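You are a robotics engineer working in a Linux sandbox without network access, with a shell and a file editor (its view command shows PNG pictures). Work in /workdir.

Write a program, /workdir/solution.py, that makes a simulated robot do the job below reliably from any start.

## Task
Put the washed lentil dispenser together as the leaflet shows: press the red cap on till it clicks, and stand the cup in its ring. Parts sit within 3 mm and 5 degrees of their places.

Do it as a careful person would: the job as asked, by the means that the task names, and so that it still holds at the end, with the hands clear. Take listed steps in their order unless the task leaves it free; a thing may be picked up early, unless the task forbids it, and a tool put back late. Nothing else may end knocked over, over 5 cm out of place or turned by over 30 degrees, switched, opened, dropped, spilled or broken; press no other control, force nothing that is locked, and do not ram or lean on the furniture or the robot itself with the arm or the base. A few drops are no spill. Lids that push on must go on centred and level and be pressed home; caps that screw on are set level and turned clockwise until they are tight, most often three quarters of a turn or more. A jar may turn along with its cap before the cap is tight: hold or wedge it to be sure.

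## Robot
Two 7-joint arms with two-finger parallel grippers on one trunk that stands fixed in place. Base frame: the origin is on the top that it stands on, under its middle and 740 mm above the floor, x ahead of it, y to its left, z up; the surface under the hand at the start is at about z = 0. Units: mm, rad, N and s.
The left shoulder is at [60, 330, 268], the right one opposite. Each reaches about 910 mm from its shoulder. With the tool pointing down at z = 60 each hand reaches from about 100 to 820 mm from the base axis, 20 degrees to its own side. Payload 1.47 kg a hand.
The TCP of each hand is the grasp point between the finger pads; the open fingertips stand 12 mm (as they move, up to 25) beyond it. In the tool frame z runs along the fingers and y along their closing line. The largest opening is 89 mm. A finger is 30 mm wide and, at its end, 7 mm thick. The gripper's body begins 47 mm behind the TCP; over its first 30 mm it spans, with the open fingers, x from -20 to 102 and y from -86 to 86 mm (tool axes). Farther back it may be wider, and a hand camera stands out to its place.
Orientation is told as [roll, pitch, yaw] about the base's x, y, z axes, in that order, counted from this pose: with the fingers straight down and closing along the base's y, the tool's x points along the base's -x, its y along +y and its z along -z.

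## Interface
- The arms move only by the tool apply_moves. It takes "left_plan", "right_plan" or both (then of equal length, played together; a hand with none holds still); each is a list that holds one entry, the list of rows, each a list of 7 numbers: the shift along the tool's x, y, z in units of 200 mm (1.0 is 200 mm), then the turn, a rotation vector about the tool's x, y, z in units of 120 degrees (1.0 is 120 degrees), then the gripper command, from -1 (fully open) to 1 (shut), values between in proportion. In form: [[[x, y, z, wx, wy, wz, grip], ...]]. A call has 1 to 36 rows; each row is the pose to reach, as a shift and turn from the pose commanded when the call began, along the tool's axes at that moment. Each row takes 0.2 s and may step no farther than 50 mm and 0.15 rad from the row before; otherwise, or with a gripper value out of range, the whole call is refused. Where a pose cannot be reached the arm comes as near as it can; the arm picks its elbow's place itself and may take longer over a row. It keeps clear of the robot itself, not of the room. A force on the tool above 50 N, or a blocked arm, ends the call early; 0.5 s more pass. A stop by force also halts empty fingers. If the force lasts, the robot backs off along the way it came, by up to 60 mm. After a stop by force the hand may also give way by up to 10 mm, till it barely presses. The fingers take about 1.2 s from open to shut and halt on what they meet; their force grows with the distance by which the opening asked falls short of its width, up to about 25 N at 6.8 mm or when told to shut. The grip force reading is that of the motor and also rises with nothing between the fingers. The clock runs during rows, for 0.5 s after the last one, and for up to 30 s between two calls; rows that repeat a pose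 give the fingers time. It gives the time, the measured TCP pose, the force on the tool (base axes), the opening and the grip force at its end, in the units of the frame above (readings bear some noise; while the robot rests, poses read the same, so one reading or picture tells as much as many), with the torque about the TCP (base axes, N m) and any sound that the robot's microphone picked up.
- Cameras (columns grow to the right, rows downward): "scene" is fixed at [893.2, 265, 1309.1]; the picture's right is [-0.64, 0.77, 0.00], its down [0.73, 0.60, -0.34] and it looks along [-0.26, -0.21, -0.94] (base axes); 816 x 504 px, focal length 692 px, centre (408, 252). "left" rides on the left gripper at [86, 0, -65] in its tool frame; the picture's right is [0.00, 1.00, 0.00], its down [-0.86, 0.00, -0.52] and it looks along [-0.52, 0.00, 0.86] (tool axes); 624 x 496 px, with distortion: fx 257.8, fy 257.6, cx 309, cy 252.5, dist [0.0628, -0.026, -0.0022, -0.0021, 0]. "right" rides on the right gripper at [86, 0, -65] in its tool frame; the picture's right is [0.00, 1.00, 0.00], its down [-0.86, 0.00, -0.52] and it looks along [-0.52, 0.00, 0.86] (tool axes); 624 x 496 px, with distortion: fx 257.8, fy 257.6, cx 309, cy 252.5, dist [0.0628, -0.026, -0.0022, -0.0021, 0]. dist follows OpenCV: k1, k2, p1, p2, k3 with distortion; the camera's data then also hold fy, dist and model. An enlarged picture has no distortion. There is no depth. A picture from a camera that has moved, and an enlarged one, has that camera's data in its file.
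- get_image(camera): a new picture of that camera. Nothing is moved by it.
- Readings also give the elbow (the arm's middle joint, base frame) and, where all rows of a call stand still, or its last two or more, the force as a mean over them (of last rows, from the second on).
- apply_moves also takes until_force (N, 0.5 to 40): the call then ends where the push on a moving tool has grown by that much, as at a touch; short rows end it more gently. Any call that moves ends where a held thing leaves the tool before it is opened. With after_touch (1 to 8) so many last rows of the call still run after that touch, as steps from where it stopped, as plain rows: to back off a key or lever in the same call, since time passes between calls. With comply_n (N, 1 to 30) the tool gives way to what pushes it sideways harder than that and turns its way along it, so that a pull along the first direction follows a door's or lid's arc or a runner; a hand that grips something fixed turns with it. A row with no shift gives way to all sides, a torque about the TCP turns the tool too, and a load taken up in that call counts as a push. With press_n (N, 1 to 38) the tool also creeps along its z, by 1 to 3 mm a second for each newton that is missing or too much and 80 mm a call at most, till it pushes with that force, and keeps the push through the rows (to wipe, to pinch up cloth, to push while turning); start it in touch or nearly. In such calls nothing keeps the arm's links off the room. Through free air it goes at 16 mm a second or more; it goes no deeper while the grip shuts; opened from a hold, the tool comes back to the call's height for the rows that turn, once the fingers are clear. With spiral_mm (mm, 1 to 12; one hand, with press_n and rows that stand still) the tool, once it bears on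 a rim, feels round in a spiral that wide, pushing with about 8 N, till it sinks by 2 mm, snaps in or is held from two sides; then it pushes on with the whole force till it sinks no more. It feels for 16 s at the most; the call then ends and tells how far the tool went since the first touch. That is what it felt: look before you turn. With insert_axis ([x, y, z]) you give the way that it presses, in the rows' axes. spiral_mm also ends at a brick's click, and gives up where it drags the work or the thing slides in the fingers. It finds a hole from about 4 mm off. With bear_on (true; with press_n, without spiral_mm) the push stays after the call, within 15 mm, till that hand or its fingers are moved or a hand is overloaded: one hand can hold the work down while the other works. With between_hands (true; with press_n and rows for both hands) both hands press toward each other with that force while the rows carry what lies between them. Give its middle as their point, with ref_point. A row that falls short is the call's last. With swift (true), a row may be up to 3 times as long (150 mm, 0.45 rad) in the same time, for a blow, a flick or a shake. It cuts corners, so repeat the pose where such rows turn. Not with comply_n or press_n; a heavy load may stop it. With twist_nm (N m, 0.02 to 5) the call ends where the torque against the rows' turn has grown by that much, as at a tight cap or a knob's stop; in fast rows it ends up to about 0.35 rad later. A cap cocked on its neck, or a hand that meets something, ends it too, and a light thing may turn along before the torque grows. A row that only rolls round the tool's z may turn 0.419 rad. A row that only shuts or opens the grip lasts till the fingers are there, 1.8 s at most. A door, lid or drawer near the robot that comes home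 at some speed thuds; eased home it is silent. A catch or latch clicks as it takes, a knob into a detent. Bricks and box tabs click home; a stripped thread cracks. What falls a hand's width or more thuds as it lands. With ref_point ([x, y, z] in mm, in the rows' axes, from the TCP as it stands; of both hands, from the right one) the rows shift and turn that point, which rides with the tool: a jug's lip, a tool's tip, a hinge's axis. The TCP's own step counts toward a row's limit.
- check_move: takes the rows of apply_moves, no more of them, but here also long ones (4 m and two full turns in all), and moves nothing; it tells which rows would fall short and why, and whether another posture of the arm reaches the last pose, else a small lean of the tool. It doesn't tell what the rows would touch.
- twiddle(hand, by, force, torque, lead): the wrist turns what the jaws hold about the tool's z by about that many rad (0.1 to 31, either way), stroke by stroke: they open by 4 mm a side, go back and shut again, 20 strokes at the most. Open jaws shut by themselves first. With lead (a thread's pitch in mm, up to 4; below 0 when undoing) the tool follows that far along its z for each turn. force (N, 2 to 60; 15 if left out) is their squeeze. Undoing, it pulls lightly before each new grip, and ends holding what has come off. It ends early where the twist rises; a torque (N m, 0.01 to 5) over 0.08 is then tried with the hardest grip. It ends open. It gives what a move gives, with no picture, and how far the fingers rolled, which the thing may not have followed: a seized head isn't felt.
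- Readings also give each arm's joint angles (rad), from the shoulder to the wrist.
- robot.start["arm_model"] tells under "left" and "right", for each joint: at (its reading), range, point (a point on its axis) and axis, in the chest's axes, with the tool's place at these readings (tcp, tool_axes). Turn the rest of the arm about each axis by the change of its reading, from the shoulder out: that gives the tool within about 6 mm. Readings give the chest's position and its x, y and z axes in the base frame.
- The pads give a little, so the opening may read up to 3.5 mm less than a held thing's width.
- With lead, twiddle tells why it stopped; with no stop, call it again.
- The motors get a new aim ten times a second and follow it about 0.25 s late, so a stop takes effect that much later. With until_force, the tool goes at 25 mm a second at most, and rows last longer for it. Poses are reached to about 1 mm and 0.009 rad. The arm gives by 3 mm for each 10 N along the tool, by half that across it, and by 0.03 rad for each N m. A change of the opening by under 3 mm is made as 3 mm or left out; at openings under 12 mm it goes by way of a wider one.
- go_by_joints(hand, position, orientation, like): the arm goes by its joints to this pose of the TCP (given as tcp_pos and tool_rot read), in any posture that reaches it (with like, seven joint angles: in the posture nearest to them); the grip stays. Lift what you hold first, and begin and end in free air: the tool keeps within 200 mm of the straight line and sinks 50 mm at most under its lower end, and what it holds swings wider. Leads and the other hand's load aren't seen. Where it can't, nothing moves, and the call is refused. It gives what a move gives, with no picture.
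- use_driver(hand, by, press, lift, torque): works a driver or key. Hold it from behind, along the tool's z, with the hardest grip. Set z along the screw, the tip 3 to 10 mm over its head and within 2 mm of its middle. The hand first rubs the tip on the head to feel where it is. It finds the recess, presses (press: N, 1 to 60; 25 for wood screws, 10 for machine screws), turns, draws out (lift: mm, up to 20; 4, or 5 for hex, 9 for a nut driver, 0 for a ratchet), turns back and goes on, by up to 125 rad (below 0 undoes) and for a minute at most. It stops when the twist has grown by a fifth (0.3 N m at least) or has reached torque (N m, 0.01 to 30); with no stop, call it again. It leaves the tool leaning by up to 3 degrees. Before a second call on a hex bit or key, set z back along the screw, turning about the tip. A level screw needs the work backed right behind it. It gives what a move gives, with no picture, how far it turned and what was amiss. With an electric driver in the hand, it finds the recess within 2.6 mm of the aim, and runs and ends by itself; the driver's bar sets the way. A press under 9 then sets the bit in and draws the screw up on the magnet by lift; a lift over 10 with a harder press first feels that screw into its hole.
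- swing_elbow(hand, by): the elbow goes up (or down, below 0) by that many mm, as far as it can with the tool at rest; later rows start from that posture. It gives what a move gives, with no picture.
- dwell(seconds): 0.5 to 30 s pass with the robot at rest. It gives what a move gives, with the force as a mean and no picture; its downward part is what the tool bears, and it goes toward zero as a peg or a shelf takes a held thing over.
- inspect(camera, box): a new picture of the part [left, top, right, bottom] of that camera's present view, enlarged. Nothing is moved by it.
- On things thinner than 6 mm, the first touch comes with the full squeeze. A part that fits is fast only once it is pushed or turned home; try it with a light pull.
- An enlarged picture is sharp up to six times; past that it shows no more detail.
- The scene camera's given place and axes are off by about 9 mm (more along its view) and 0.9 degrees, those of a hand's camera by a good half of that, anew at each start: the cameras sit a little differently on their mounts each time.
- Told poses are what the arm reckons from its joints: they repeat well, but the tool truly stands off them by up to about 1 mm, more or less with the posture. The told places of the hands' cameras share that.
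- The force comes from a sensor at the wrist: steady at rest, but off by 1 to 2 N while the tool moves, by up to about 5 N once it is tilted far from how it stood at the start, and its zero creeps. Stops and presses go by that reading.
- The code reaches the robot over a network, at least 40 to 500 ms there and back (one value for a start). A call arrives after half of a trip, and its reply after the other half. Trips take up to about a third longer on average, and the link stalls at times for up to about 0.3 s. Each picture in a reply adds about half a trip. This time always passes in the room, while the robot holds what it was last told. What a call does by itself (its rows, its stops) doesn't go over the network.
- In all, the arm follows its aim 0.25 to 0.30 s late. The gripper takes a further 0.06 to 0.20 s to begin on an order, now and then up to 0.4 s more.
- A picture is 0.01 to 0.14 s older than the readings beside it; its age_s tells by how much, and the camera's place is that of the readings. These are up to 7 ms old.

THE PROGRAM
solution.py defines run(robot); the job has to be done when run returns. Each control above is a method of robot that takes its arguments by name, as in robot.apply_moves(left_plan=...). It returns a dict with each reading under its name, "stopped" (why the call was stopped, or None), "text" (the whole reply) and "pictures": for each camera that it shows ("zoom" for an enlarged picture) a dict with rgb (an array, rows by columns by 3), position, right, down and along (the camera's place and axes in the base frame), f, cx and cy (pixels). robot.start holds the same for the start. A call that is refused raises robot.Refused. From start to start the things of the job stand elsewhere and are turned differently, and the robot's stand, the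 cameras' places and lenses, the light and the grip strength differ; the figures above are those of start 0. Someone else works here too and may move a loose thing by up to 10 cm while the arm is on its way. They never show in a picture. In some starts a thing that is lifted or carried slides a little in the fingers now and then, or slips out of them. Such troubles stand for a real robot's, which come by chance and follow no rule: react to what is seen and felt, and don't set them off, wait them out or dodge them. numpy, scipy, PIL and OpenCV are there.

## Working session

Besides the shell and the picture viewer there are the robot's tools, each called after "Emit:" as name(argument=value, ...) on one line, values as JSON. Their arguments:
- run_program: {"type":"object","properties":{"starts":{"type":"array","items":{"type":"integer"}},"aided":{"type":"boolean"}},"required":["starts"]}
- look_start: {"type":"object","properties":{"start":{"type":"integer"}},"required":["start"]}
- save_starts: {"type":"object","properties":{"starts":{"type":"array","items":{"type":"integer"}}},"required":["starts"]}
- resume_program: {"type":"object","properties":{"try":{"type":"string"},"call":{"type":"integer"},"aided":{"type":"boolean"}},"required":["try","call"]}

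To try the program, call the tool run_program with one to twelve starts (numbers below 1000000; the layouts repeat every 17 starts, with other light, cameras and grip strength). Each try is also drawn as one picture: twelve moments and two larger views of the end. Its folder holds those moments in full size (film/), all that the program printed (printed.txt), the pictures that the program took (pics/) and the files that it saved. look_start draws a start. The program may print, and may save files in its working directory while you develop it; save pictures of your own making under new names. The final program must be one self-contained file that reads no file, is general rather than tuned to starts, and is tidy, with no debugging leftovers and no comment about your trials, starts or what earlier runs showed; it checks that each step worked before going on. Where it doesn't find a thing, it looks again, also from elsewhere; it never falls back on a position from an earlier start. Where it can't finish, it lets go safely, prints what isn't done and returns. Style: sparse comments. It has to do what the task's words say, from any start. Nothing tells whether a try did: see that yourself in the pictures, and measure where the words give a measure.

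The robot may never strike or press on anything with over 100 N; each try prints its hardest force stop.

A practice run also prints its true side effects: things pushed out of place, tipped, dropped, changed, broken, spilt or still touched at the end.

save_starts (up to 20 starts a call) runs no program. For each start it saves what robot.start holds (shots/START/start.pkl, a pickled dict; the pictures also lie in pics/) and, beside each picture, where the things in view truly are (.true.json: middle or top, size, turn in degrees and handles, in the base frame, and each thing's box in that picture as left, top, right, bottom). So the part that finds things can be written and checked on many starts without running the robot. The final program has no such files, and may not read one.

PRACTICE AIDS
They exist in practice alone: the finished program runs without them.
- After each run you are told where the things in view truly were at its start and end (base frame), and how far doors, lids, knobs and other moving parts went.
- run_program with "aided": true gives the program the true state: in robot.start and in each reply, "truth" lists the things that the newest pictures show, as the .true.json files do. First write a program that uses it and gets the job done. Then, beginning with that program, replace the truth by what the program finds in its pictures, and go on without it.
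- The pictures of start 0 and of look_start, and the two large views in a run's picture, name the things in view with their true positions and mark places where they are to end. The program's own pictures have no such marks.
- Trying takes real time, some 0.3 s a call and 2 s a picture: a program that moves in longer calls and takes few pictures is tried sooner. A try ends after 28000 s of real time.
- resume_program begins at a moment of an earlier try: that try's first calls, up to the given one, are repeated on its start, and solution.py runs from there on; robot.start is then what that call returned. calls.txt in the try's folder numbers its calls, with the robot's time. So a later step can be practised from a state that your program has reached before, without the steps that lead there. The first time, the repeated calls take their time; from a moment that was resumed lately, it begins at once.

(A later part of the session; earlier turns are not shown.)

```bash
cd /workdir/dev; cat e_arm.py f_plan.py d_grips.py
```

```text
class World:
    """Where things are believed to be."""

    def __init__(self):
        self.places = {"room": np.eye(4), "unseen": np.eye(4)}
        self.fitted = []

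    def put(self, name, T):
        """Notes a thing's place; the fitted parts go with the stand."""
        for part in self.fitted if name == "stand" else ():
            self.places[part] = T @ inv(self.places[name]) @ self.places[part]
        self.places[name] = T

    def room(self, balls, skip=(), enough=50.0):
        """Least distance between each set of balls and the things, as far as it is less than enough."""
        flat = balls.reshape(-1, 4)
        room = np.minimum(flat[:, 2] - flat[:, 3], enough)
        for name, T in self.places.items():
            if name not in skip:
                shape, local = SHAPES[name], apply(inv(T), flat[:, :3])
                close = norm(local - local.clip(shape.low, shape.high)) - flat[:, 3] < room
                room[close] = np.minimum(room[close], shape.distance(local[close]) - flat[close, 3])
        return room.reshape(balls.shape[:-1]).min(-1)

    def covers(self, T):
        """The things that may hide something at this place."""
        return {name: place for name, place in self.places.items()
                if name in ("stand", *SEATS) and norm((place - T)[:2, 3]) < 100 + SHAPES[name].radius}


# ---------------------------------------------------------------- arms

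TRAVEL_ROOM = 22.0
JOINT_WEIGHTS = np.array([1.0, 1.0, 0.7, 0.7, 0.5, 0.5, 0.25])


def downward(azimuth, pitch=0.0, side=0.0):
    """The hand from above, its camera toward the azimuth and its fingers swung that way by the pitch."""
    return turn(Z, azimuth) @ turn(Y, -pitch) @ turn(X, 180 + side)


class Link:
    """Passes calls to the robot and keeps its latest readings."""

    def __init__(self, robot):
        self.robot, self.reading, self.last = robot, dict(robot.start), None
        self.clicked = False

    def call(self, control, **arguments):
        try:
            reply = getattr(self.robot, control)(**arguments)
        except self.robot.Refused as refusal:
            raise Setback(f"{control} was refused: {refusal}")
        self.reading.update(reply)
        self.last = control
        self.clicked |= any(sound in reply["text"].partition("heard:")[2] for sound in ("snap", "click"))
        return reply


class Arm:
    def __init__(self, link, world, side):
        start = link.reading
        self.link, self.world, self.side, self.other = link, world, side, None
        chest = pose(start["chest position"], rot(rotvec(np.array(start["chest axes"]).T)))
        self.chain = Chain(start["arm_model"][side], chest)
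        self.lens = {key: value for key, value in start["pictures"][side].items() if key != "rgb"}
        self.size = np.array(start["pictures"][side]["rgb"].shape[1::-1])
        self.mount = inv(self.T) @ camera_pose(self.lens)
        self.correction = np.eye(4)
        self.opening = OPEN
        self.held, self.pinch, self.hold, self.settled_hold, self.clarity = None, None, None, None, 0.0
        self.way_out, self.rest = [], np.zeros(3)
        self.outward = np.sign(self.chain.shoulder[1])
        homes = self.chain.postures((pose(self.chain.shoulder + (290, 10 * self.outward, 130)) @ downward(0))[None])[0]
        self.home = homes[self.strain(homes).argmin()]
        self.parked = self.balls(self.home)

    def read(self, name):
        return np.array(self.link.reading[f"{self.side}_{name}"], float)

    @property
    def T(self):
        return pose(self.read("tcp_pos"), Rotation.from_euler("xyz", self.read("tool_rot")).as_matrix()) @ DOWN

    @property
    def q(self):
        return self.read("joint angles")

    @property
    def gap(self):
        return float(self.read("finger_gap"))

    @property
    def force(self):
        return self.read("wrist_force")

    @property
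    def grip_now(self):
        return self.pinch._replace(T=inv(self.hold))

    def hand(self):
        balls = hand_balls(self.gap)
        return balls if self.held is None else np.r_[balls, load_balls(self.held, self.hold)]

    def balls(self, q=None):
        q = self.q if q is None else q
        base = [(*self.chain.shoulder[:2], z, 80) for z in (70, 170, 270)]
        return np.r_[carried(self.chain.forward(q)[0], self.hand()), self.chain.link_balls(q), base]

    def room(self, q):
        """Least distance of the arm, hand and load from everything else, for each posture."""
        hand = carried(self.chain.forward(q)[0], self.hand())
        whole = np.concatenate([hand, self.chain.link_balls(q)], -2)
        return np.min([self.world.room(whole), ball_room(whole, self.other.balls()),
                       ball_room(hand, self.balls()[-3:])], axis=0)

    def strain(self, q):
        """A cost for awkward postures and for those in which the shoulder brushes the leaflet."""
        others = set(SHAPES) - {"leaflet" if "leaflet" in self.world.places else "unseen"}
        return self.chain.strain(q) + 0.16 * (10 - self.world.room(self.chain.shoulder_balls(q), others, 10))

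    def route(self, goal, margin=TRAVEL_ROOM):
        """Postures that lead to the goal through free space, found on a lazily checked roadmap."""
        ends = np.array([self.q, goal])
        tools, slack = self.chain.forward(ends)[0], np.minimum(self.room(ends) - 2, margin)
        raised = [self.chain.follow(ends, at(z=rise) @ tools, 6, 200.0)[0] for rise in (50, 110, 190)]
        known = np.concatenate([ends, *raised])
        spread = RNG.dirichlet(np.full(8, 0.3), 150) @ known + RNG.normal(0, 0.3, (150, 7)) - 0.2 * np.eye(7)[1]
        nodes = np.r_[known[2:], spread]
        nodes = np.r_[ends, nodes[(self.chain.margin(nodes) > 0.1) & (self.room(nodes) > margin + 5)]]
        lengths = norm((nodes[:, None] - nodes) * JOINT_WEIGHTS) + 0.2
        checked = set()
        while len(checked) < 500:
            before = dijkstra(lengths, indices=1, return_predecessors=True)[1]
            if before[0] < 0:
                break
            path = [0]
            while path[-1] != 1:
                path.append(before[path[-1]])
            for a, b in zip(path, path[1:]):
                if (a, b) not in checked:
                    checked |= {(a, b), (b, a)}
                    qs = np.linspace(nodes[a], nodes[b], 2 + int(lengths[a, b] / 0.03))
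                    needed = (slack + 60 * norm((qs[:, None] - ends) * JOINT_WEIGHTS)).min(1)
                    if (self.room(qs) < np.minimum(needed, margin)).any():
                        lengths[a, b] = lengths[b, a] = 0
                        break
            else:
                return nodes[path]
        if margin > 12:
            return self.route(goal, margin - 4)
        raise NoWay(f"no free way for the {self.side} arm")

    def travel(self, goal):
        route = self.route(goal)
        for a, b in zip(route, route[1:]):
            legs = int(np.ceil((np.abs(b - a) / (0.7, 0.7, 0.9, 0.9, 1.2, 1.2, 2.8)).max()))
            for q in np.linspace(a, b, legs + 1)[1:]:
                T = self.chain.forward(q)[0] @ DOWN
                angles = Rotation.from_matrix(T[:3, :3]).as_euler("xyz")
                try:
                    stopped = self.link.call("go_by_joints", hand=self.side, position=T[:3, 3].tolist(),
                                             orientation=angles.tolist(), like=q.tolist())["stopped"]
                except Setback:
                    stopped = self.play(self.chain.forward(np.linspace(self.q, q, 37)[1:])[0])
                if stopped:
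                    raise Setback(f"the {self.side} arm was stopped: {stopped}")

    def visit(self, tools):
        """Goes to the first of these tool poses that is easy to reach."""
        tools = np.array(tools)
        q, miss = self.chain.follow(self.chain.postures(tools), tools[:, None])
        room = self.room(q)
        cost = 0.3 * np.arange(len(tools))[:, None] + 0.3 * norm((q - self.q) * JOINT_WEIGHTS) + self.strain(q)
        cost = np.where((miss < 1) & (room > TRAVEL_ROOM), cost + 20 / room.clip(1, 60), np.inf).ravel()
        if cost.min() == np.inf:
            raise NoWay(f"the {self.side} arm cannot get there")
        self.travel(q.reshape(-1, 7)[cost.argmin()])

    def park(self):
        if np.abs(self.q - self.home).max() > 0.2:
            self.travel(self.home)

    def azimuth(self, point):
        return heading(point - self.chain.shoulder)

    def aimed(self, orientation, point, distance):
        """The tool pose of that orientation from which the camera sees the point clear of the fingers."""
        return pose(point) @ orientation @ pose(-apply(self.mount, distance * unit((0, -0.2, 1))))

    def look(self, points):
        """An enlarged picture that holds these points."""
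        if self.link.last not in ("dwell", "inspect"):
            self.link.call("dwell", seconds=0.5)
        local = apply(inv(self.T @ self.mount @ self.correction), points)
        flat = np.clip(local[:, :2] / np.maximum(local[:, 2:], 1), -1.3, 1.3)
        squares = (flat ** 2).sum(1, keepdims=True)
        k1, k2 = self.lens.get("dist", (0, 0))[:2]
        pixels = self.lens["f"] * flat * (1 + k1 * squares + k2 * squares ** 2) + (self.lens["cx"], self.lens["cy"])
        low, high = np.clip(pixels.min(0), 0, self.size), np.clip(pixels.max(0), 0, self.size)
        half = np.clip(((high - low) / self.size).max(), 1 / 7, 0.95) * self.size / 2
        middle = np.clip((low + high) / 2, half, self.size - half)
        reply = self.link.call("inspect", camera=self.side, box=[*map(float, middle - half), *map(float, middle + half)])
        return View(reply["pictures"]["zoom"], self.correction, carried(self.T, jaw_balls(self.gap)))

    def assess(self, paths, hands, skip):
        """A cost and the postures for each path of straight tool moves; the cost is infinite where it can't be done."""
        costs, postures = np.full(len(paths), np.inf), np.zeros((*paths.shape[:2], 7))
        live = np.flatnonzero((paths[:, :, 2, 2] < -0.25).all(1)
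                              & (norm(apply(paths, -150 * Z) - self.chain.shoulder) < 790).all(1))
        if not len(live):
            return costs, postures
        dense = np.concatenate(np.linspace(paths[live, :-1], paths[live, 1:], 6), axis=1)
        room = self.world.room(carried(dense, hands[live, None]), [*skip, "unseen"], 10).min(1)
        live, room = live[room > 0.6], room[room > 0.6]
        if not len(live):
            return costs, postures
        q, track, cost = self.chain.postures(paths[live, 0]), [], 0
        for k in range(paths.shape[1]):
            q, miss = self.chain.follow(q, paths[live, k, None], 4)
            links = self.chain.link_balls(q)
            free = np.minimum(self.world.room(links, ["unseen"]), ball_room(links, self.other.parked))
            swing = np.abs(q - track[-1]).max(-1) if track else 0 * miss
            possible = (miss < 0.3) & (free > 10) & (swing < 0.9)
            cost = np.maximum(cost, np.where(possible, self.strain(q) + 10 / free.clip(1, 50), np.inf))
            track.append(q)
        costs[live] = cost.min(1) + 1.5 / room.clip(1, 10) + 1.5 * (1 + paths[live, 0, 2, 2])
        postures[live] = np.stack(track, 2)[np.arange(len(live)), cost.argmin(1)]
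        return costs, postures

    def rows(self, poses):
        grip = 1 - 2 * self.opening / OPEN
        local = inv(self.T) @ np.array(poses)
        turns = rotvec(local[:, :3, :3]) / np.radians(120)
        return [np.c_[local[:, :3, 3] / 200, turns, np.full(len(local), grip)].tolist()]

    def play(self, poses, **options):
        return self.link.call("apply_moves", **{f"{self.side}_plan": self.rows(poses)}, **options)["stopped"]

    def nudge(self, shifts):
        """Rows that count from the pose last commanded, so that a push is kept."""
        self.play([pose(shift) @ self.T for shift in shifts])

    def move(self, goal, step=30.0, **options):
        """A straight move; tells why it stopped, if it did."""
        while True:
            poses = between(self.T, goal, step)
            stopped = self.play(poses[:36], **options)
            if stopped or len(poses) <= 36:
                return stopped

    def glide(self, goal, step=30.0, **options):
        stopped = self.move(goal, step, **options)
        if stopped or not near(self.T, goal, 5, 2):
            raise Setback(f"the {self.side} hand fell short: {stopped}")

    def settle(self, goal):
        for _ in range(3):
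            if not near(self.T, goal, 3, 2):
                self.glide(goal, 5, until_force=7)
            elif not near(self.T, goal, 0.3, 0.2):
                self.glide(goal)

    def relax(self):
        """Gives way until the hand bears no more than it did in free air."""
        for _ in range(3):
            if norm(self.force - self.rest) > 2.2:
                self.nudge([0.35 * (self.force - self.rest)] * 2)

    def grip(self, opening):
        if opening != self.opening:
            self.opening = opening
            self.play([self.T])

    def rise(self):
        """Goes straight up until there is room to travel."""
        for _ in range(4):
            goal = at(z=35) @ self.T
            if self.room(self.q[None])[0] > TRAVEL_ROOM or self.chain.follow(self.q, goal, 4)[1] > 1:
                return
            self.move(goal)


# ---------------------------------------------------------------- choosing grips and ways

Way = namedtuple("Way", "cost arm grip tools postures part offsets")
LIFT = at(z=140)


def cheapest(ways):
    return min(ways, key=lambda way: way.cost, default=None)


def used(ways, arm, count=None):
    """The grips in this arm's ways, the cheapest first; of too many, the best few and a random choice of the rest."""
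    grips = list({id(way.grip): way.grip for way in sorted(ways, key=lambda way: way.cost) if way.arm is arm}.values())
    return grips[:3] + [grips[k] for k in 3 + RNG.permutation(len(grips[3:]))[:count]]


def followed(firsts, seconds):
    """Those of the first ways after which one of the second can follow in the same grip, at the cost of both."""
    costs = {(way.arm, id(way.grip)): way.cost for way in sorted(seconds, key=lambda way: -way.cost)}
    return [way._replace(cost=way.cost + costs[way.arm, id(way.grip)])
            for way in firsts if (way.arm, id(way.grip)) in costs]


def aloft(T):
    return at(z=max(0, 175 - T[2, 3])) @ T


def rate(arm, options, skip, margin=0):
    """The possible ones among ways that have no postures yet."""
    widths = {(way.grip.opening, way.grip.width + 1) for way in options}
    hands = {pair: np.r_[hand_balls(pair[0], margin), finger_balls(pair[1])] for pair in widths}
    ways = []
    for first in range(0, len(options), 200):
        batch = options[first:first + 200]
        costs, postures = arm.assess(np.array([way.tools for way in batch]),
                                     np.array([hands[way.grip.opening, way.grip.width + 1] for way in batch]), skip)
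        ways += [way._replace(cost=way.cost + cost, postures=q)
                 for way, cost, q in zip(batch, costs, postures) if cost < np.inf]
    return ways


def ways_to_take(arm, name, places, grips):
    """Ways to come down on the part at each of these places and lift it; backward, they set it down."""
    options = []
    for T, grip, S in product(places, grips, SEATS[name].turns):
        G = T @ S @ grip.T
        if G[2, 2] < -0.25:
            tools = [aloft(G @ BACK_OFF), G @ BACK_OFF, G, LIFT @ G]
            options.append(Way(grip.cost, arm, grip, tools, None, T @ S, None))
    return rate(arm, options, [name])


def ways_to_fit(arm, name, seat, grips):
    """Ways to bring the part to its seat and draw the hand back."""
    ways, loose = [], [other for other in SEATS if other not in arm.world.fitted and other != name]
    for offsets in WAYS_IN[name]:
        stops = np.array([seat @ pose(offset) for offset in dict.fromkeys([*offsets, (*offsets[-1][:2], 0), (0, 0, 0)])])
        swept = load_balls(name, np.concatenate(np.linspace(stops[:-1], stops[1:], 6)))
        if arm.world.room(swept, set(SHAPES) - {"leaflet", *loose}).min() > 4:
            options = []
            for grip, S in product(grips, SEATS[name].turns):
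                G = stops @ S @ grip.T
                if G[0, 2, 2] < -0.25:
                    tools = [*G, G[-1] @ BACK_OFF, aloft(G[-1] @ BACK_OFF)]
                    options.append(Way(len(offsets) - 2, arm, grip, tools, None, S, offsets))
            ways += rate(arm, options, [name], 3)
    return ways


def finger_on(face, orientation):
    """The tool pose of that orientation whose shut fingertips touch the middle of a face that looks along +x."""
    corners = np.array(list(product((-14, 14), (-6.5, 6.5), [fingertip(0) - 1])))
    depth = apply(orientation, corners)[:, 0]
    touching = corners[depth < depth.min() + 2].mean(0)
    return face @ at(apply(orientation, touching)[0] - depth.min() + 1, 0, 0) @ orientation @ pose(-touching)


def ways_to_push(arm, face):
    """Ways to set the shut fingers on a face."""
    options, shut = [], Grip(None, 0, 0, 0, False)
    for lean, side, roll in product((12, 25, 40, 55), range(-60, 61, 20), range(0, 360, 90)):
        orientation = turn(X, side) @ turn(Y, lean) @ downward(roll)
        tools = [finger_on(face @ at(*offset), orientation) for offset in ((30, 0, 55), (18, 0, 0), (0, 0, 0))]
        options.append(Way(0.3 * (roll == 180), arm, shut, tools, None, orientation, None))
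    return rate(arm, options, ["axle", "cap"])


def with_backing(way, backings):
    """The cheapest backing way that keeps clear of this way's arm, and the cost of the two."""
    def body(one, k):
        return np.r_[carried(one.tools[k], hand_balls(one.grip.opening)), one.arm.chain.link_balls(one.postures[k])]

    if not backings:
        return np.inf, None
    own = np.concatenate([body(way, k) for k in (1, 2)])
    room = ball_room(np.array([np.r_[body(backing, 0), body(backing, 2)] for backing in backings]), own)
    costs = np.where(room > 6, np.array([backing.cost for backing in backings]) + 25 / room.clip(1, 40), np.inf)
    return way.cost + costs.min(), backings[costs.argmin()]


def free_places(world, name, count, attitude=None):
    """Level places, on a board or on the bare table, where the part could be set down with room round it."""
    if attitude is None:
        attitude = {"wheel": turn(X, 45), "axle": turn(Y, -13.5)}.get(name, LEVEL)
    attitude = pose(R=attitude[:3, :3]) @ pose(-SHAPES[name].centre)
    attitude = at(z=-apply(attitude, SHAPES[name].corners)[:, 2].min()) @ attitude
    outline = apply(attitude, spread_points(name)) * (1, 1, 0)
    foot, shadow = outline + 6 * unit(outline) + 4 * Z, np.insert(np.r_[outline + 22 * Z, outline / 2 + 22 * Z], 3, 0, axis=1)
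    boards, places = [board for board in world.places if "board" in board], []
    for _ in range(3000):
        T = at(RNG.uniform(350, 610), RNG.uniform(-480, 380)) @ turn(Z, RNG.uniform(0, 360))
        raised = np.zeros(len(foot))
        for board in boards:
            raised += SHAPES[board].distance(apply(inv(world.places[board]) @ T, foot)) < 0
        if raised.min() == raised.max() and world.room(carried(T, shadow), [name, "unseen", *boards]) > 18:
            places.append(at(z=9 * raised[0]) @ T @ attitude)
            if len(places) == count:
                break
    return places


# ---------------------------------------------------------------- grips

Grip = namedtuple("Grip", "T width opening cost blind")
BACK_OFF = at(z=-85)
CAMERA = (86, 0, -65)


def share_in_sight(name, T, width):
    eye = apply(T, CAMERA)
    points, _, visible = SHAPES[name].outline(eye)
    return (visible & ~behind(carried(T, jaw_balls(width)), points, eye)).mean()


def pinches(name, centre, closing, approach, width, reaches, leans, slides=(0,), play=18, cost=0.0):
    """Grips round one closing line: the deepest one for each lean and slide that clears the part itself."""
    found, opening = [], min(width + play, OPEN)
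    balls = np.concatenate([hand_balls(width + 3)] + [hand_balls(opening) - (0, 0, back, 0) for back in (0, 12, 30)])
    for lean, slide, flip in product(leans, slides, (1, -1)):
        z = rot(closing * np.radians(lean)) @ approach
        x = np.cross(closing, z)
        for k, reach in enumerate(reaches):
            T = pose(centre + x * slide + z * (reach - fingertip(width)), np.array([flip * x, flip * closing, z]).T)
            if (SHAPES[name].distance(apply(T, balls[:, :3])) > balls[:, 3] + 0.8).all():
                blind = share_in_sight(name, T, width) < 0.16
                found.append(Grip(T, width, opening, cost + 0.25 * k + abs(lean) / 60 + abs(slide) / 40 + 3 * blind, blind))
                break
    return found


def all_grips():
    def across(axis, degrees):
        return rot(axis * np.radians(degrees))

    leans, all_round = range(-30, 31, 10), range(-180, 180, 22)
    grips = {
        "tray": pinches("tray", (0, -50.2, 16), X, -Z, 31.5, (4.5, 2), (-10, 0, 10, 20, 30), (-7, 0)),
        "housing": pinches("housing", (0, 0, 68), X, -Z, 54, (12,), leans)
        + pinches("housing", (0, 0, 68), Y, -Z, 70, (12,), leans, cost=0.3),
        "wheel": pinches("wheel", (0, 0, 21), Y, -Z, 2.6, (9, 6), (0, -8, 8), play=14)
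        + pinches("wheel", (0, 0, 19), Y, -Z, 2.6, (6, 3), (-90, -65, -45, 45, 65, 90), play=14, cost=1)
        + pinches("wheel", (0, 0, 0), X, -Z, 46, (7,), (0, 22, 45, 68), cost=2),
        "axle": [],
        "cap": pinches("cap", (-9, 0, 0), Y, -Z, 22, (2.3,), (0,), (8.5,), play=14, cost=0.6)
        + pinches("cap", (-10, 0, 0), Y, -Z, 22, (7,), (0, -10, -20), (8, 10), play=14)
        + pinches("cap", (-9, 0, 0), Y, -Z, 22, (5, 2), all_round, (-10, 0, 10), play=14, cost=2)
        + pinches("cap", (-5, 0, 0), Y, -Z, 22, (2,), (40, 45, 50), play=14, cost=2.5)
        + pinches("cap", (-9, 0, 0), X, -Z, 18, (6,), (0,), play=14, cost=0.5),
        "hopper": pinches("hopper", (40.6, 0, 80), X, -Z, 2.7, (12, 8), range(-60, 61, 15))
        + pinches("hopper", (0, 40.6, 80), Y, -Z, 2.7, (12, 8), range(-60, 61, 15)),
        "sieve": pinches("sieve", (39.6, 0, 16), X, -Z, 8.8, (6, 3), leans, play=14)
        + pinches("sieve", (0, 39.6, 16), Y, -Z, 8.8, (6, 3), leans, play=14),
        "lid": [],
        "cup": pinches("cup", (0, -60, 39), X, -Z, 4.5, (9,), range(-30, 76, 15))
        + pinches("cup", (0, -68, 41), X, -Z, 4.5, (5,), range(15, 36, 5), cost=0.3)
        + pinches("cup", (0, -75, 39), X, -Z, 4.5, (14,), range(10, 21, 5), cost=0.3),
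    }
    for closing, width in ((X, 54), (Y, 70)):
        grips["housing"] += pinches("housing", (0, 0, 47), closing, -Z, width, (8, 0, -8), all_round, cost=1.5)
    for roll in range(-30, 46, 15):
        R = across(X, roll)
        grips["axle"] += pinches("axle", (11, 0, 0), R @ Y, -R @ Z, 38, (8, 5), (0,), (-6,), cost=abs(roll) / 60)
        grips["axle"] += pinches("axle", (11, 0, 0), R @ Y, -R @ Z, 38, (5,), (-10, 10, 20, 30), (-7, -10), cost=0.3)
        grips["axle"] += pinches("axle", (11, 0, 0), R @ Y, -R @ Z, 38, (6,), (60, 90, -45), cost=1.5)
        grips["lid"] += pinches("lid", (0, 0, 21), across(Z, roll) @ X, -Z, 24, (8, 5, 2), leans)
    for yaw in range(0, 180, 30):
        for height in (34, 14):
            grips["cup"] += pinches("cup", (0, 0, height), across(Z, yaw) @ X, -Z, 50, (8,), all_round, cost=0.8)
    return {name: wide + [grip._replace(opening=grip.width + 7, cost=grip.cost + 1) for grip in wide if grip.cost < 1]
            for name, wide in grips.items()}
```

```bash
cd /workdir/dev; cat a_geom.py b_models.py d_kin.py
```

```text
"""Assembles the lentil dispenser: parts are found by matching edge models to hand-camera pictures."""
from collections import Counter, namedtuple
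from functools import cache
from itertools import product

import cv2
import numpy as np
from scipy.ndimage import median_filter
from scipy.optimize import least_squares
from scipy.sparse.csgraph import dijkstra
from scipy.spatial import ConvexHull
from scipy.spatial.transform import Rotation

# ---------------------------------------------------------------- geometry

X, Y, Z = np.eye(3)
DOWN = np.diag([-1.0, 1.0, -1.0, 1.0])
RNG = np.random.default_rng(1)


class Setback(Exception):
    """A step did not go as planned."""


class NoWay(Setback):
    """An arm cannot go where it is wanted."""


class Fumbled(Setback):
    """The part in the hand has to be set down and taken anew."""


class Missing(Setback):
    """A thing is not where it was thought to be."""

    def __init__(self, name, how="is not where it should be"):
        super().__init__(f"the {name} {how}")
        self.name = name


def norm(v):
    return np.linalg.norm(v, axis=-1)


def unit(v):
    v = np.asarray(v, float)
    return v / (norm(v)[..., None] + 1e-12)


def pose(p=(0, 0, 0), R=np.eye(3)):
    T = np.eye(4)
    T[:3, 3], T[:3, :3] = p, R
    return T


def at(x=0.0, y=0.0, z=0.0):
    return pose((x, y, z))


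def rot(w):
    return cv2.Rodrigues(np.asarray(w, float))[0]


def turn(axis, degrees):
    return pose(R=rot(unit(axis) * np.radians(degrees)))


def rotvec(R):
    return Rotation.from_matrix(R).as_rotvec()


def inv(T):
    return np.linalg.inv(T)


def apply(T, points):
    points = np.asarray(points, float)
    if points.ndim == 1:
        return T[..., :3, :3] @ points + T[..., :3, 3]
    return points @ np.swapaxes(T[..., :3, :3], -1, -2) + T[..., None, :3, 3]


def nudged(T, step):
    """T after a shift and a turn about its own origin, both along the outer axes."""
    return pose(T[:3, 3] + step[:3], rot(step[3:]) @ T[:3, :3])


def difference(A, B):
    return np.r_[B[:3, 3] - A[:3, 3], rotvec(B[:3, :3] @ A[:3, :3].T)]


def apart(A, B):
    """Distance in mm and angle in degrees between two poses."""
    step = difference(A, B)
    return norm(step[:3]), np.degrees(norm(step[3:]))


def near(A, B, mm, degrees):
    distance, angle = apart(A, B)
    return distance <= mm and angle <= degrees


def between(A, B, mm, radians=0.1):
    """Poses from A (left out) to B in steps no larger than the given ones."""
    step = difference(A, B)
    count = int(max(1, np.ceil(norm(step[:3]) / mm - 1e-6), np.ceil(norm(step[3:]) / radians)))
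    return [nudged(A, step * k / count) for k in range(1, count + 1)]


def heading(v):
    return np.degrees(np.arctan2(v[1], v[0]))


def angle(a, b):
    return np.degrees(np.arccos(np.clip(unit(a) @ unit(b), -1, 1)))


def spins(axis, count):
    return [turn(axis, 360 * k / count) for k in range(count)]


# ---------------------------------------------------------------- shapes

def rect(x0, x1, y0, y1, z):
    return np.array([(x0, y0, z), (x1, y0, z), (x1, y1, z), (x0, y1, z)], float)


def square(a, b, z):
    return rect(-a, a, -b, b, z)


def circle(centre, axis, radius, count):
    u = unit(np.cross(axis, (0.3, 0.5, 0.8)))
    turns = np.arange(count)[:, None] * 2 * np.pi / count
    return np.asarray(centre) + radius * (u * np.cos(turns) + np.cross(axis, u) * np.sin(turns))


class Shape:
    """Edge samples to match in pictures, and convex solids that hide them and can be hit."""

    def __init__(self, pitch=3.0, clear=False):
        self.pitch, self.clear = pitch, clear
        self.samples = np.zeros((0, 7))
        self.corners = np.zeros((0, 3))
        self.solids, self.bounds = [], []

    def line(self, a, b, radius=0.0):
        a, b = np.asarray(a, float), np.asarray(b, float)
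        count = max(2, round(norm(b - a) / self.pitch))
        points = np.linspace(a, b, count + 2)[1:-1]
        self.samples = np.r_[self.samples, np.c_[points, [[*unit(b - a), radius]] * count]]

    def loop(self, *outlines):
        for corners in outlines:
            for k in range(len(corners)):
                self.line(corners[k - 1], corners[k])

    def rounded(self, corners, radius):
        for k, side in product(range(len(corners)), (-1, 1)):
            self.line(corners[k - 1], corners[k], side * radius)

    def join(self, A, B):
        for a, b in zip(A, B):
            self.line(a, b)

    def ring(self, centre, axis, radius):
        points = circle(centre, axis, radius, max(10, round(6.3 * radius / self.pitch)))
        along = unit(np.cross(axis, points - centre))
        self.samples = np.r_[self.samples, np.c_[points, along, np.zeros(len(points))]]

    def solid(self, *outlines):
        points = np.concatenate(outlines)
        self.solids.append(np.unique(ConvexHull(points).equations.round(4), axis=0))
        self.bounds.append((points.min(0), points.max(0)))
        self.corners = np.r_[self.corners, points]
        self.low, self.high = self.corners.min(0), self.corners.max(0)
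        self.centre = (self.low + self.high) / 2
        self.radius = norm(self.corners - self.centre).max()

    def block(self, x0, x1, y0, y1, z0, z1):
        self.solid(rect(x0, x1, y0, y1, z0), rect(x0, x1, y0, y1, z1))

    def box(self, x0, x1, y0, y1, z0, z1):
        low, high = rect(x0, x1, y0, y1, z0), rect(x0, x1, y0, y1, z1)
        self.loop(low, high)
        self.join(low, high)
        self.solid(low, high)

    def walls(self, *outlines):
        for k in range(len(outlines[0])):
            self.solid(*[corners[[k - 1, k]] for corners in outlines])

    def rod(self, a, b, radius, ends=(0, 0)):
        """A cylinder from a to b with chamfered ends."""
        axis = unit(np.subtract(b, a))
        start, stop = a + axis * ends[0], b - axis * ends[1]
        self.line(start, stop, radius)
        self.line(start, stop, -radius)
        rims = {(*start, radius), (*stop, radius), (*a, radius - ends[0]), (*b, radius - ends[1])}
        for rim in sorted(rims):
            self.ring(rim[:3], axis, rim[3])
        self.solid(*[circle(rim[:3], axis, rim[3], 14) for rim in rims])

    def outline(self, eye, every=1):
        """Edge points, their directions and their visibility, as seen from one or many eyes."""
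        points, along, r = np.split(self.samples[::every], [3, 6], axis=1)
        out = eye[..., None, :] - points
        out = out - along * (out * along).sum(-1, keepdims=True)
        share = np.minimum(np.abs(r) / norm(out)[..., None], 0.99)
        points = points + r * np.cross(along, unit(out)) * np.sqrt(1 - share ** 2) + np.abs(r) * share * unit(out)
        return points, along, ~self.hides(points, eye)

    def hides(self, points, eye, grown=-0.3):
        hidden = np.zeros(points.shape[:-1], bool)
        for planes in [] if self.clear else self.solids:
            height = points @ planes[:, :3].T + planes[:, 3] - grown
            slope = (eye[..., None, :] - points) @ planes[:, :3].T + 1e-9
            crossing = -height / slope
            hidden |= np.where(slope < 0, crossing, 0).max(-1).clip(0) < np.where(slope > 0, crossing, 1).min(-1)
        return hidden

    def distance(self, points):
        least = np.inf
        for planes, (low, high) in zip(self.solids, self.bounds):
            height = (points @ planes[:, :3].T + planes[:, 3]).max(-1)
            outside = norm(points - points.clip(low, high))
            least = np.minimum(least, np.where(outside > 0, np.maximum(outside, height), height))
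        return least


def stand_shape():
    s = Shape(4)
    s.rounded(square(66.5, 89, 3.5), 3.5)
    s.rounded(square(66.5, 89, 9.5), 3.5)
    s.solid(square(68, 90.5, 0), square(70, 92.5, 3.5), square(70, 92.5, 9.5), square(68, 90.5, 13))
    shelf = [rect(-36, 36, -37.4, 80.7, z) for z in (97.4, 102.6)]
    hole = [rect(-23.7, 23.7, -22, 27.4, z) for z in (97.4, 102.6)]
    s.loop(*shelf, *hole)
    s.walls(*shelf, *hole)
    s.box(-19.5, 19.5, 62, 80.3, 13, 97.4)
    for k in (-1, 1):
        rail = [np.array([(47 * k, -66, z), (47 * k, 46.8, z), (41.8 * k, 46.8, z), (41.8 * k, -50, z)])
                for z in (13, 20.5)]
        s.loop(rail[1])
        s.solid(*rail)
    s.box(-41.8, 41.8, 43.5, 46.8, 13, 20.5)
    return s


def tray_shape():
    s = Shape()
    s.rounded(rect(-39.5, 39.5, -46.6, 50.5, 9.7), 0.9)
    s.rounded(rect(-39.7, 39.7, -46.7, 50.7, 1), 0.9)
    s.walls(*[rect(-39.5 - e, 39.5 + e, -46.6 - e, 50.5 + e, z) for e in (-1, 1) for z in (0, 10)])
    s.block(-40.5, 40.5, -47.5, 51.5, 0, 2)
    s.ring((0, 11.5, 7), Z, 30.7)
    s.ring((0, 11.5, 7), Z, 28.3)
    s.box(-15.7, 15.7, -51.7, -48.8, 9, 21.3)
    return s


def housing_shape():
    s = Shape()
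    low, high, inner = square(27, 35, 14), square(27, 35, 80), square(23.6, 31.6, 80)
    s.loop(low, high, inner)
    s.join(low, high)
    s.walls(low, high, inner, square(23.7, 31.7, 14))
    spigot = [square(16.6, 16.6, 0), square(23.3, 23.3, 9), square(23.3, 23.3, 14)]
    s.loop(*spigot[:2])
    s.solid(*spigot)
    for k in (-1, 1):
        s.ring((27 * k, 0, 48.2), X, 5.3)
    return s


def wheel_shape():
    s = Shape(2)
    s.rod(-23 * X, 23 * X, 6.9)
    for k in (-1, 1):
        s.loop(square(3.9, 3.9, 23 * k)[:, ::-1])
        s.box(-18.5, 18.5, -1.3, 1.3, 7 * k, 28 * k)
        s.box(-18.5, 18.5, 7 * k, 28 * k, -1.3, 1.3)
    return s


def axle_shape():
    s = Shape(2)
    s.rod(0 * X, 22 * X, 19, (2, 2))
    s.rod(-3 * X, 0 * X, 5)
    shaft = [square(a, a, x)[:, ::-1] for a, x in ((3.6, -3), (3.6, -50.5), (2.4, -55.4))]
    s.join(*shaft[:2])
    s.join(*shaft[1:])
    s.solid(*shaft)
    s.rod(-66.4 * X, -55.4 * X, 2.8, (1, 0))
    return s


def cap_shape():
    s = Shape(1.2)
    s.rod(-18 * X, 0 * X, 11, (2, 0))
    s.ring(0 * X, X, 3)
    return s


def hopper_shape():
    s = Shape(clear=True)
    levels = [square(30.2, 38.5, 0), square(30.2, 38.5, 10.5), square(41.9, 41.9, 37), square(41.9, 41.9, 92)]
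    inner = square(39.3, 39.3, 92)
    s.loop(levels[0], levels[3], inner, square(23.5, 31.6, 10.5))
    s.join(*levels[2:])
    s.join(*levels[1:3])
    s.walls(*levels[2:], inner, square(39.3, 39.3, 37))
    s.solid(*levels[:3])
    return s


def sieve_shape():
    s = Shape()
    flange, inner = [square(44, 44, z) for z in (18, 21)], square(35.2, 35.2, 21)
    s.loop(*flange, inner, square(37.5, 37.5, 0))
    s.walls(*flange, inner, square(35.2, 35.2, 18))
    s.walls(*[square(a, a, z) for a in (35.2, 37.5) for z in (0, 18)])
    for x in np.linspace(-26.4, 26.4, 7):
        for k in (-1, 1):
            s.line((x + 2 * k, -35, 3), (x + 2 * k, 35, 3))
    s.block(-35, 35, -35, 35, 0, 3)
    return s


def lid_shape():
    s = Shape()
    s.rounded(square(43.6, 43.6, 7.4), 1.4)
    s.rounded(square(43.6, 43.6, 8.6), 1.4)
    s.solid(square(44.3, 44.3, 6), square(45, 45, 8), square(44.3, 44.3, 10))
    s.block(-34, 34, -34, 34, 0, 6)
    s.pitch = 1.5
    s.rod(10 * Z, 30 * Z, 12, (0, 2))
    return s


def cup_shape():
    s = Shape(2.5)
    s.rod(0 * Z, 50 * Z, 25)
    s.ring(50 * Z, Z, 21.9)
    s.box(-2.2, 2.2, -75, -25, 28, 49)
    return s


def board_shape():
    s = Shape(8)
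    s.loop(square(135, 140, 8.7))
    s.block(-135, 135, -140, 140, 0, 9)
    return s


def leaflet_shape():
    s = Shape(10)
    face = np.array([(-210, -96, 2), (210, -96, 2), (210, 46, 264), (-210, 46, 264)])
    s.loop(face)
    s.solid(face, face + 4 * Y)
    s.solid(face, square(210, 97, 0))
    return s


def basket_shape():
    s = Shape(8)
    for (a, b), k in product(((110, 145), (104, 139)), (-1, 1)):
        s.line((k * a, -115, 89), (k * a, 115, 89))
        s.line((-80, k * b, 89), (80, k * b, 89))
    s.walls(*[square(a, b, z) for a, b in ((110, 145), (104, 139)) for z in (0, 90)])
    s.block(-104, 104, -139, 139, 0, 85)
    return s


def blocks_shape(*blocks):
    s = Shape()
    for block in blocks:
        s.block(*block)
    return s


SHAPES = {
    "stand": stand_shape(), "tray": tray_shape(), "housing": housing_shape(), "wheel": wheel_shape(),
    "axle": axle_shape(), "cap": cap_shape(), "hopper": hopper_shape(), "sieve": sieve_shape(),
    "lid": lid_shape(), "cup": cup_shape(), "leaflet": leaflet_shape(), "basket": basket_shape(),
    "left board": board_shape(), "right board": board_shape(),
    "wheel rest": blocks_shape((19, 24, -13, 13, -31, 0), (-24, -19, -13, 13, -31, 0)),
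    "axle rest": blocks_shape((2, 20, -22, 22, -19, -11), (-45, -35, -9, 9, -19, 2)),
    "cap rest": blocks_shape((-17, -1, -16.5, 16.5, -11, -3.3)),
    "room": blocks_shape((-400, 450, 640, 900, 0, 600), (-200, 40, -70, 70, 0, 900)),
    "unseen": blocks_shape((100, 800, -800, 640, 0, 115), (110, 200, -260, 260, 0, 270)),
}

# How a thing is searched for: its colour, the width and height of that patch, how far the patch may lie from its
# middle, its usual and its upset attitudes, the yaws that look different, and its tilt on a board's edge.
Kind = namedtuple("Kind", "colour patch height span usual upset yaws tip sure", defaults=[0.42])
LEVEL, OVER = np.eye(4), turn(X, 180)
KINDS = {
    "stand": Kind("green", 170, 13, 70, [LEVEL], [], 360, 0),
    "leaflet": Kind("white", 300, 130, 110, [turn(Z, 50)], [], 80, 0),
    "basket": Kind("green", 130, 60, 110, [LEVEL], [], 180, 0),
    "sieve": Kind("orange", 85, 22, 24, [LEVEL], [OVER, turn(X, 95), turn(Y, 95)], 180, 8),
    "wheel": Kind("orange", 45, 38, 15, [turn(X, a) for a in range(-30, 60, 15)], [turn(Y, 90)], 180, 0),
    "cup": Kind("blue", 55, 35, 42, [LEVEL], [turn(Y, 90), turn(Y, -90), turn(X, -90), turn(X, 40), OVER], 360, 15),
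    "cap": Kind("red", 20, 18, 10, [LEVEL], [turn(Y, 90), turn(Y, -90)], 360, 0),
    "tray": Kind("black", 90, 14, 26, [LEVEL], [turn(X, 186)], 360, 6),
    "lid": Kind("white", 90, 15, 30, [LEVEL], [turn(X, 155), turn(X + Y, 160)], 90, 8),
    "housing": Kind("white", 75, 70, 42, [LEVEL], [turn(X, 90), turn(Y, 90), OVER], 180, 8, 0.47),
    "axle": Kind("black", 30, 30, 44, [LEVEL, turn(Y, -14)], [turn(Y, 90)], 360, 0),
    "hopper": Kind("clear", 85, 55, 40, [LEVEL], [turn(X, 90), turn(Y, 90), OVER], 180, 11, 0.33),
    "left board": Kind("grey", 270, 9, 70, [LEVEL], [], 180, 0, 0.3),
    "right board": Kind("grey", 270, 9, 70, [LEVEL], [], 180, 0, 0.3),
}

# Each part, in the leaflet's order: what it sits on, where, and the turns that leave it the same.
Seat = namedtuple("Seat", "mate T turns")
SEATS = {
    "tray": Seat("stand", at(0, -8.5, 14), [LEVEL]),
    "housing": Seat("stand", at(0, 2.7, 89), spins(Z, 2)),
    "wheel": Seat("housing", at(z=48), [a @ b for a, b in product(spins(X, 4), spins(Z, 2))]),
    "axle": Seat("housing", at(27.3, 0, 48), spins(X, 4)),
    "cap": Seat("housing", at(-28, 0, 48), spins(X, 24)),
    "hopper": Seat("housing", at(z=70), spins(Z, 2)),
    "sieve": Seat("hopper", at(z=74), spins(Z, 2)),
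    "lid": Seat("sieve", at(z=15), spins(Z, 4)),
    "cup": Seat("stand", at(0, 3, 18), [LEVEL]),
}

# Ways in: the part's offsets from its seat, ending where it is lined up and about to enter.
WAYS_IN = {
    "tray": [[(0, -run, 130), (0, -run, 12)] for run in (110, 95)]
    + [[(x, y, 130), (x, y, 18), (0, y, 18)] for x in (-90, 90) for y in (-60, -25)],
    "housing": [[(0, 0, 65), (0, 0, 20)]],
    "wheel": [[(0, 0, 95), (0, 0, 63)]],
    "axle": [[(76, 0, 60), (76, 0, 0)]],
    "cap": [[(-22, 0, 60), (-22, 0, 0)]],
    "hopper": [[(0, 0, 55), (0, 0, 16)]],
    "sieve": [[(0, 0, 65), (0, 0, 25)]],
    "lid": [[(0, 0, 60), (0, 0, 14)]],
    "cup": [[(x, y, 130), (x, y, 14), (0, 0, 14)] for x, y in ((90, 0), (-90, 0), (75, -35), (-75, -35))],
}


# ---------------------------------------------------------------- kinematics and free space

OPEN = 88.8


def fingertip(gap):
    """How far the fingertips stand beyond the TCP."""
    return np.sqrt(55 ** 2 - (gap / 2 - 8.9) ** 2) - 30


def mirrored(balls):
    return np.array(balls + [(x, -y, z, r) for x, y, z, r in balls], float)


def finger_balls(gap):
    """The fingers as balls (x, y, z, radius) in the tool frame."""
    tip, half = fingertip(gap), gap / 2
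    balls = [(x, half + 3.5, tip - back, 3.5) for x in np.linspace(-11.5, 11.5, 5) for back in (3.5, 10.5)]
    balls += [(x, half + 6.5, tip - back, 6.5) for x in (-8.5, 0, 8.5) for back in (21, 32)]
    return mirrored(balls + [(0, half + 15, tip - 46, 16)])


def hand_balls(gap, margin=0):
    sides = [(0, gap / 2 + 25, fingertip(gap) - 63, 19), (0, 33, -69, 24), (0, 26, -97, 33), (0, 17, -128, 41),
             (0, 42, -162, 24)]
    middle = [(0, 0, -69, 24), (0, 0, -162, 45), (-40, 0, -102, 29), (86, 0, -65, 27), (62, 0, -103, 22),
              (0, 0, -205, 50), (0, 0, -255, 52)]
    return np.r_[finger_balls(gap), np.r_[mirrored(sides), middle] + (0, 0, 0, margin)]


def jaw_balls(gap):
    """What the hand's camera sees of the hand."""
    balls = hand_balls(gap)
    return balls[(balls[:, 2] > -70) & (balls[:, 0] < 50)]


@cache
def spread_points(name):
    """Points all over the part, as far from each other as can be."""
    points = np.r_[SHAPES[name].corners, SHAPES[name].samples[:, :3]]
    chosen, gaps = [], norm(points - SHAPES[name].centre)
    for _ in range(60):
        chosen.append(points[gaps.argmax()])
        gaps = np.minimum(gaps, norm(points - chosen[-1]))
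    return np.array(chosen)


def load_balls(name, T):
    return carried(T, np.insert(spread_points(name), 3, 0, axis=1))


def carried(T, balls):
    points = apply(T, balls[..., :3])
    return np.concatenate([points, np.broadcast_to(balls[..., 3:], points.shape[:-1] + (1,))], axis=-1)


def ball_room(A, b):
    """Least distance between each set of balls in A and the balls b."""
    squares = (A[..., :3] ** 2).sum(-1)[..., None] + (b[:, :3] ** 2).sum(-1) - 2 * A[..., :3] @ b[:, :3].T
    return (np.sqrt(np.abs(squares)) - A[..., 3:] - b[:, 3]).min((-1, -2))


class Chain:
    """An arm's kinematics, for many postures at a time."""

    def __init__(self, model, chest):
        self.zero = np.array(model["at"], float)
        self.low, self.high = np.array(model["range"], float).T
        self.points = apply(chest, model["point"])
        self.axes = unit(model["axis"]) @ chest[:3, :3].T
        self.tool = chest @ pose(model["tcp"], rot(rotvec(np.array(model["tool_axes"]).T)))
        self.twists = np.zeros((7, 4, 4))
        self.twists[:, :3, :3] = np.cross(np.eye(3), self.axes[:, None])
        self.twists[:, :3, 3] = np.cross(self.points, self.axes)
        self.shoulder = self.points[1]

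    def forward(self, q):
        """The tool's pose, and each joint's point and axis."""
        T, points, axes = np.eye(4), [], []
        for k, K in enumerate(self.twists):
            d = (q[..., k] - self.zero[k])[..., None, None]
            T = T @ (np.eye(4) + np.sin(d) * K + (1 - np.cos(d)) * (K @ K))
            points.append(apply(T, self.points[k]))
            axes.append(T[..., :3, :3] @ self.axes[k])
        return T @ self.tool, np.stack(points, -2), np.stack(axes, -2)

    def follow(self, q, goal, rounds=2, damping=1.0):
        """Postures that reach the goals with the least joint motion, and what is left of the way."""
        for k in range(rounds + 1):
            T, points, axes = self.forward(q)
            R = goal[..., :3, :3] @ np.swapaxes(T[..., :3, :3], -1, -2)
            left = np.concatenate([goal[..., :3, 3] - T[..., :3, 3],
                                   200 * rotvec(R.reshape(-1, 3, 3)).reshape(R.shape[:-1])], -1)
            if k == rounds:
                return q, norm(left)
            J = np.concatenate([np.cross(axes, T[..., None, :3, 3] - points), 200 * axes], -1)
            step = (J @ np.linalg.solve(np.swapaxes(J, -1, -2) @ J + damping * np.eye(6), left[..., None]))[..., 0]
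            q = q + step / np.maximum(1, 2 * np.abs(step).max(-1, keepdims=True))

    def postures(self, goals, swivels=(0, -0.5, 0.5, -1.1, 1.1)):
        """For each goal, one posture for each way of holding the elbow."""
        way = goals[:, :3, 3] - 200 * goals[:, :3, 2] - self.shoulder
        up = np.sign(self.axes[0, 2])
        q = np.zeros((len(goals), len(swivels), 7)) + (0, 0.3, 0, 1.6, 0, 1.2, 0)
        q[..., 0] = up * np.arctan2(way[:, 1], way[:, 0])[:, None] - 0.7 * np.array(swivels)
        q[..., 2] = swivels
        R = np.swapaxes(self.forward(q)[0][..., :3, :3], -1, -2) @ goals[:, None, :3, :3]
        roll = np.arctan2(R[..., 1, 0] - R[..., 0, 1], R[..., 0, 0] + R[..., 1, 1])
        q[..., 6] = roll * np.sign(self.axes[6] @ self.tool[:3, 2])
        q = self.follow(q, goals[:, None], 10, 200.0)[0]
        return (q + np.pi) % (2 * np.pi) - np.pi

    def margin(self, q):
        return np.minimum(q - self.low, self.high - q).min(-1)

    def link_balls(self, q):
        _, p, a = self.forward(q)
        shoulder, top, elbow, wrist = (p[..., k, :] for k in (1, 2, 3, 5))
        forearm = a[..., 4, :] * np.sign(((wrist - elbow) * a[..., 4, :]).sum(-1, keepdims=True))
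        points = [shoulder + (top - shoulder) * share for share in (0.5, 0.8)] + [elbow]
        points += [wrist - forearm * back for back in (280, 210, 140, 70, 0)]
        radii = np.broadcast_to([[70], [70], [85], [65], [58], [58], [64], [74]], q.shape[:-1] + (8, 1))
        return np.concatenate([np.stack(points, -2), radii], -1)

    def shoulder_balls(self, q):
        """The upper arm's bulge beside the shoulder joint."""
        _, p, a = self.forward(q)
        upper, aside = unit(p[..., 2, :] - self.shoulder), 68 * a[..., 1, :]
        points = np.stack([self.shoulder + aside + upper * length for length in (0, 50, 100)], -2)
        return np.insert(points, 3, 58, axis=-1)

    def strain(self, q):
        """A cost for postures near joint limits, stretched out or with the elbow far to a side."""
        margin = self.margin(q)
        cost = 2 * np.clip(0.5 - margin, 0, None) + 2 * np.clip(0.9 - q[..., 3], 0, None)
        cost += np.clip(0.4 - np.abs(q[..., 5]), 0, None) + 0.2 * np.abs(q[..., 2])
        return np.where(margin > 0.12, cost, np.inf)
```

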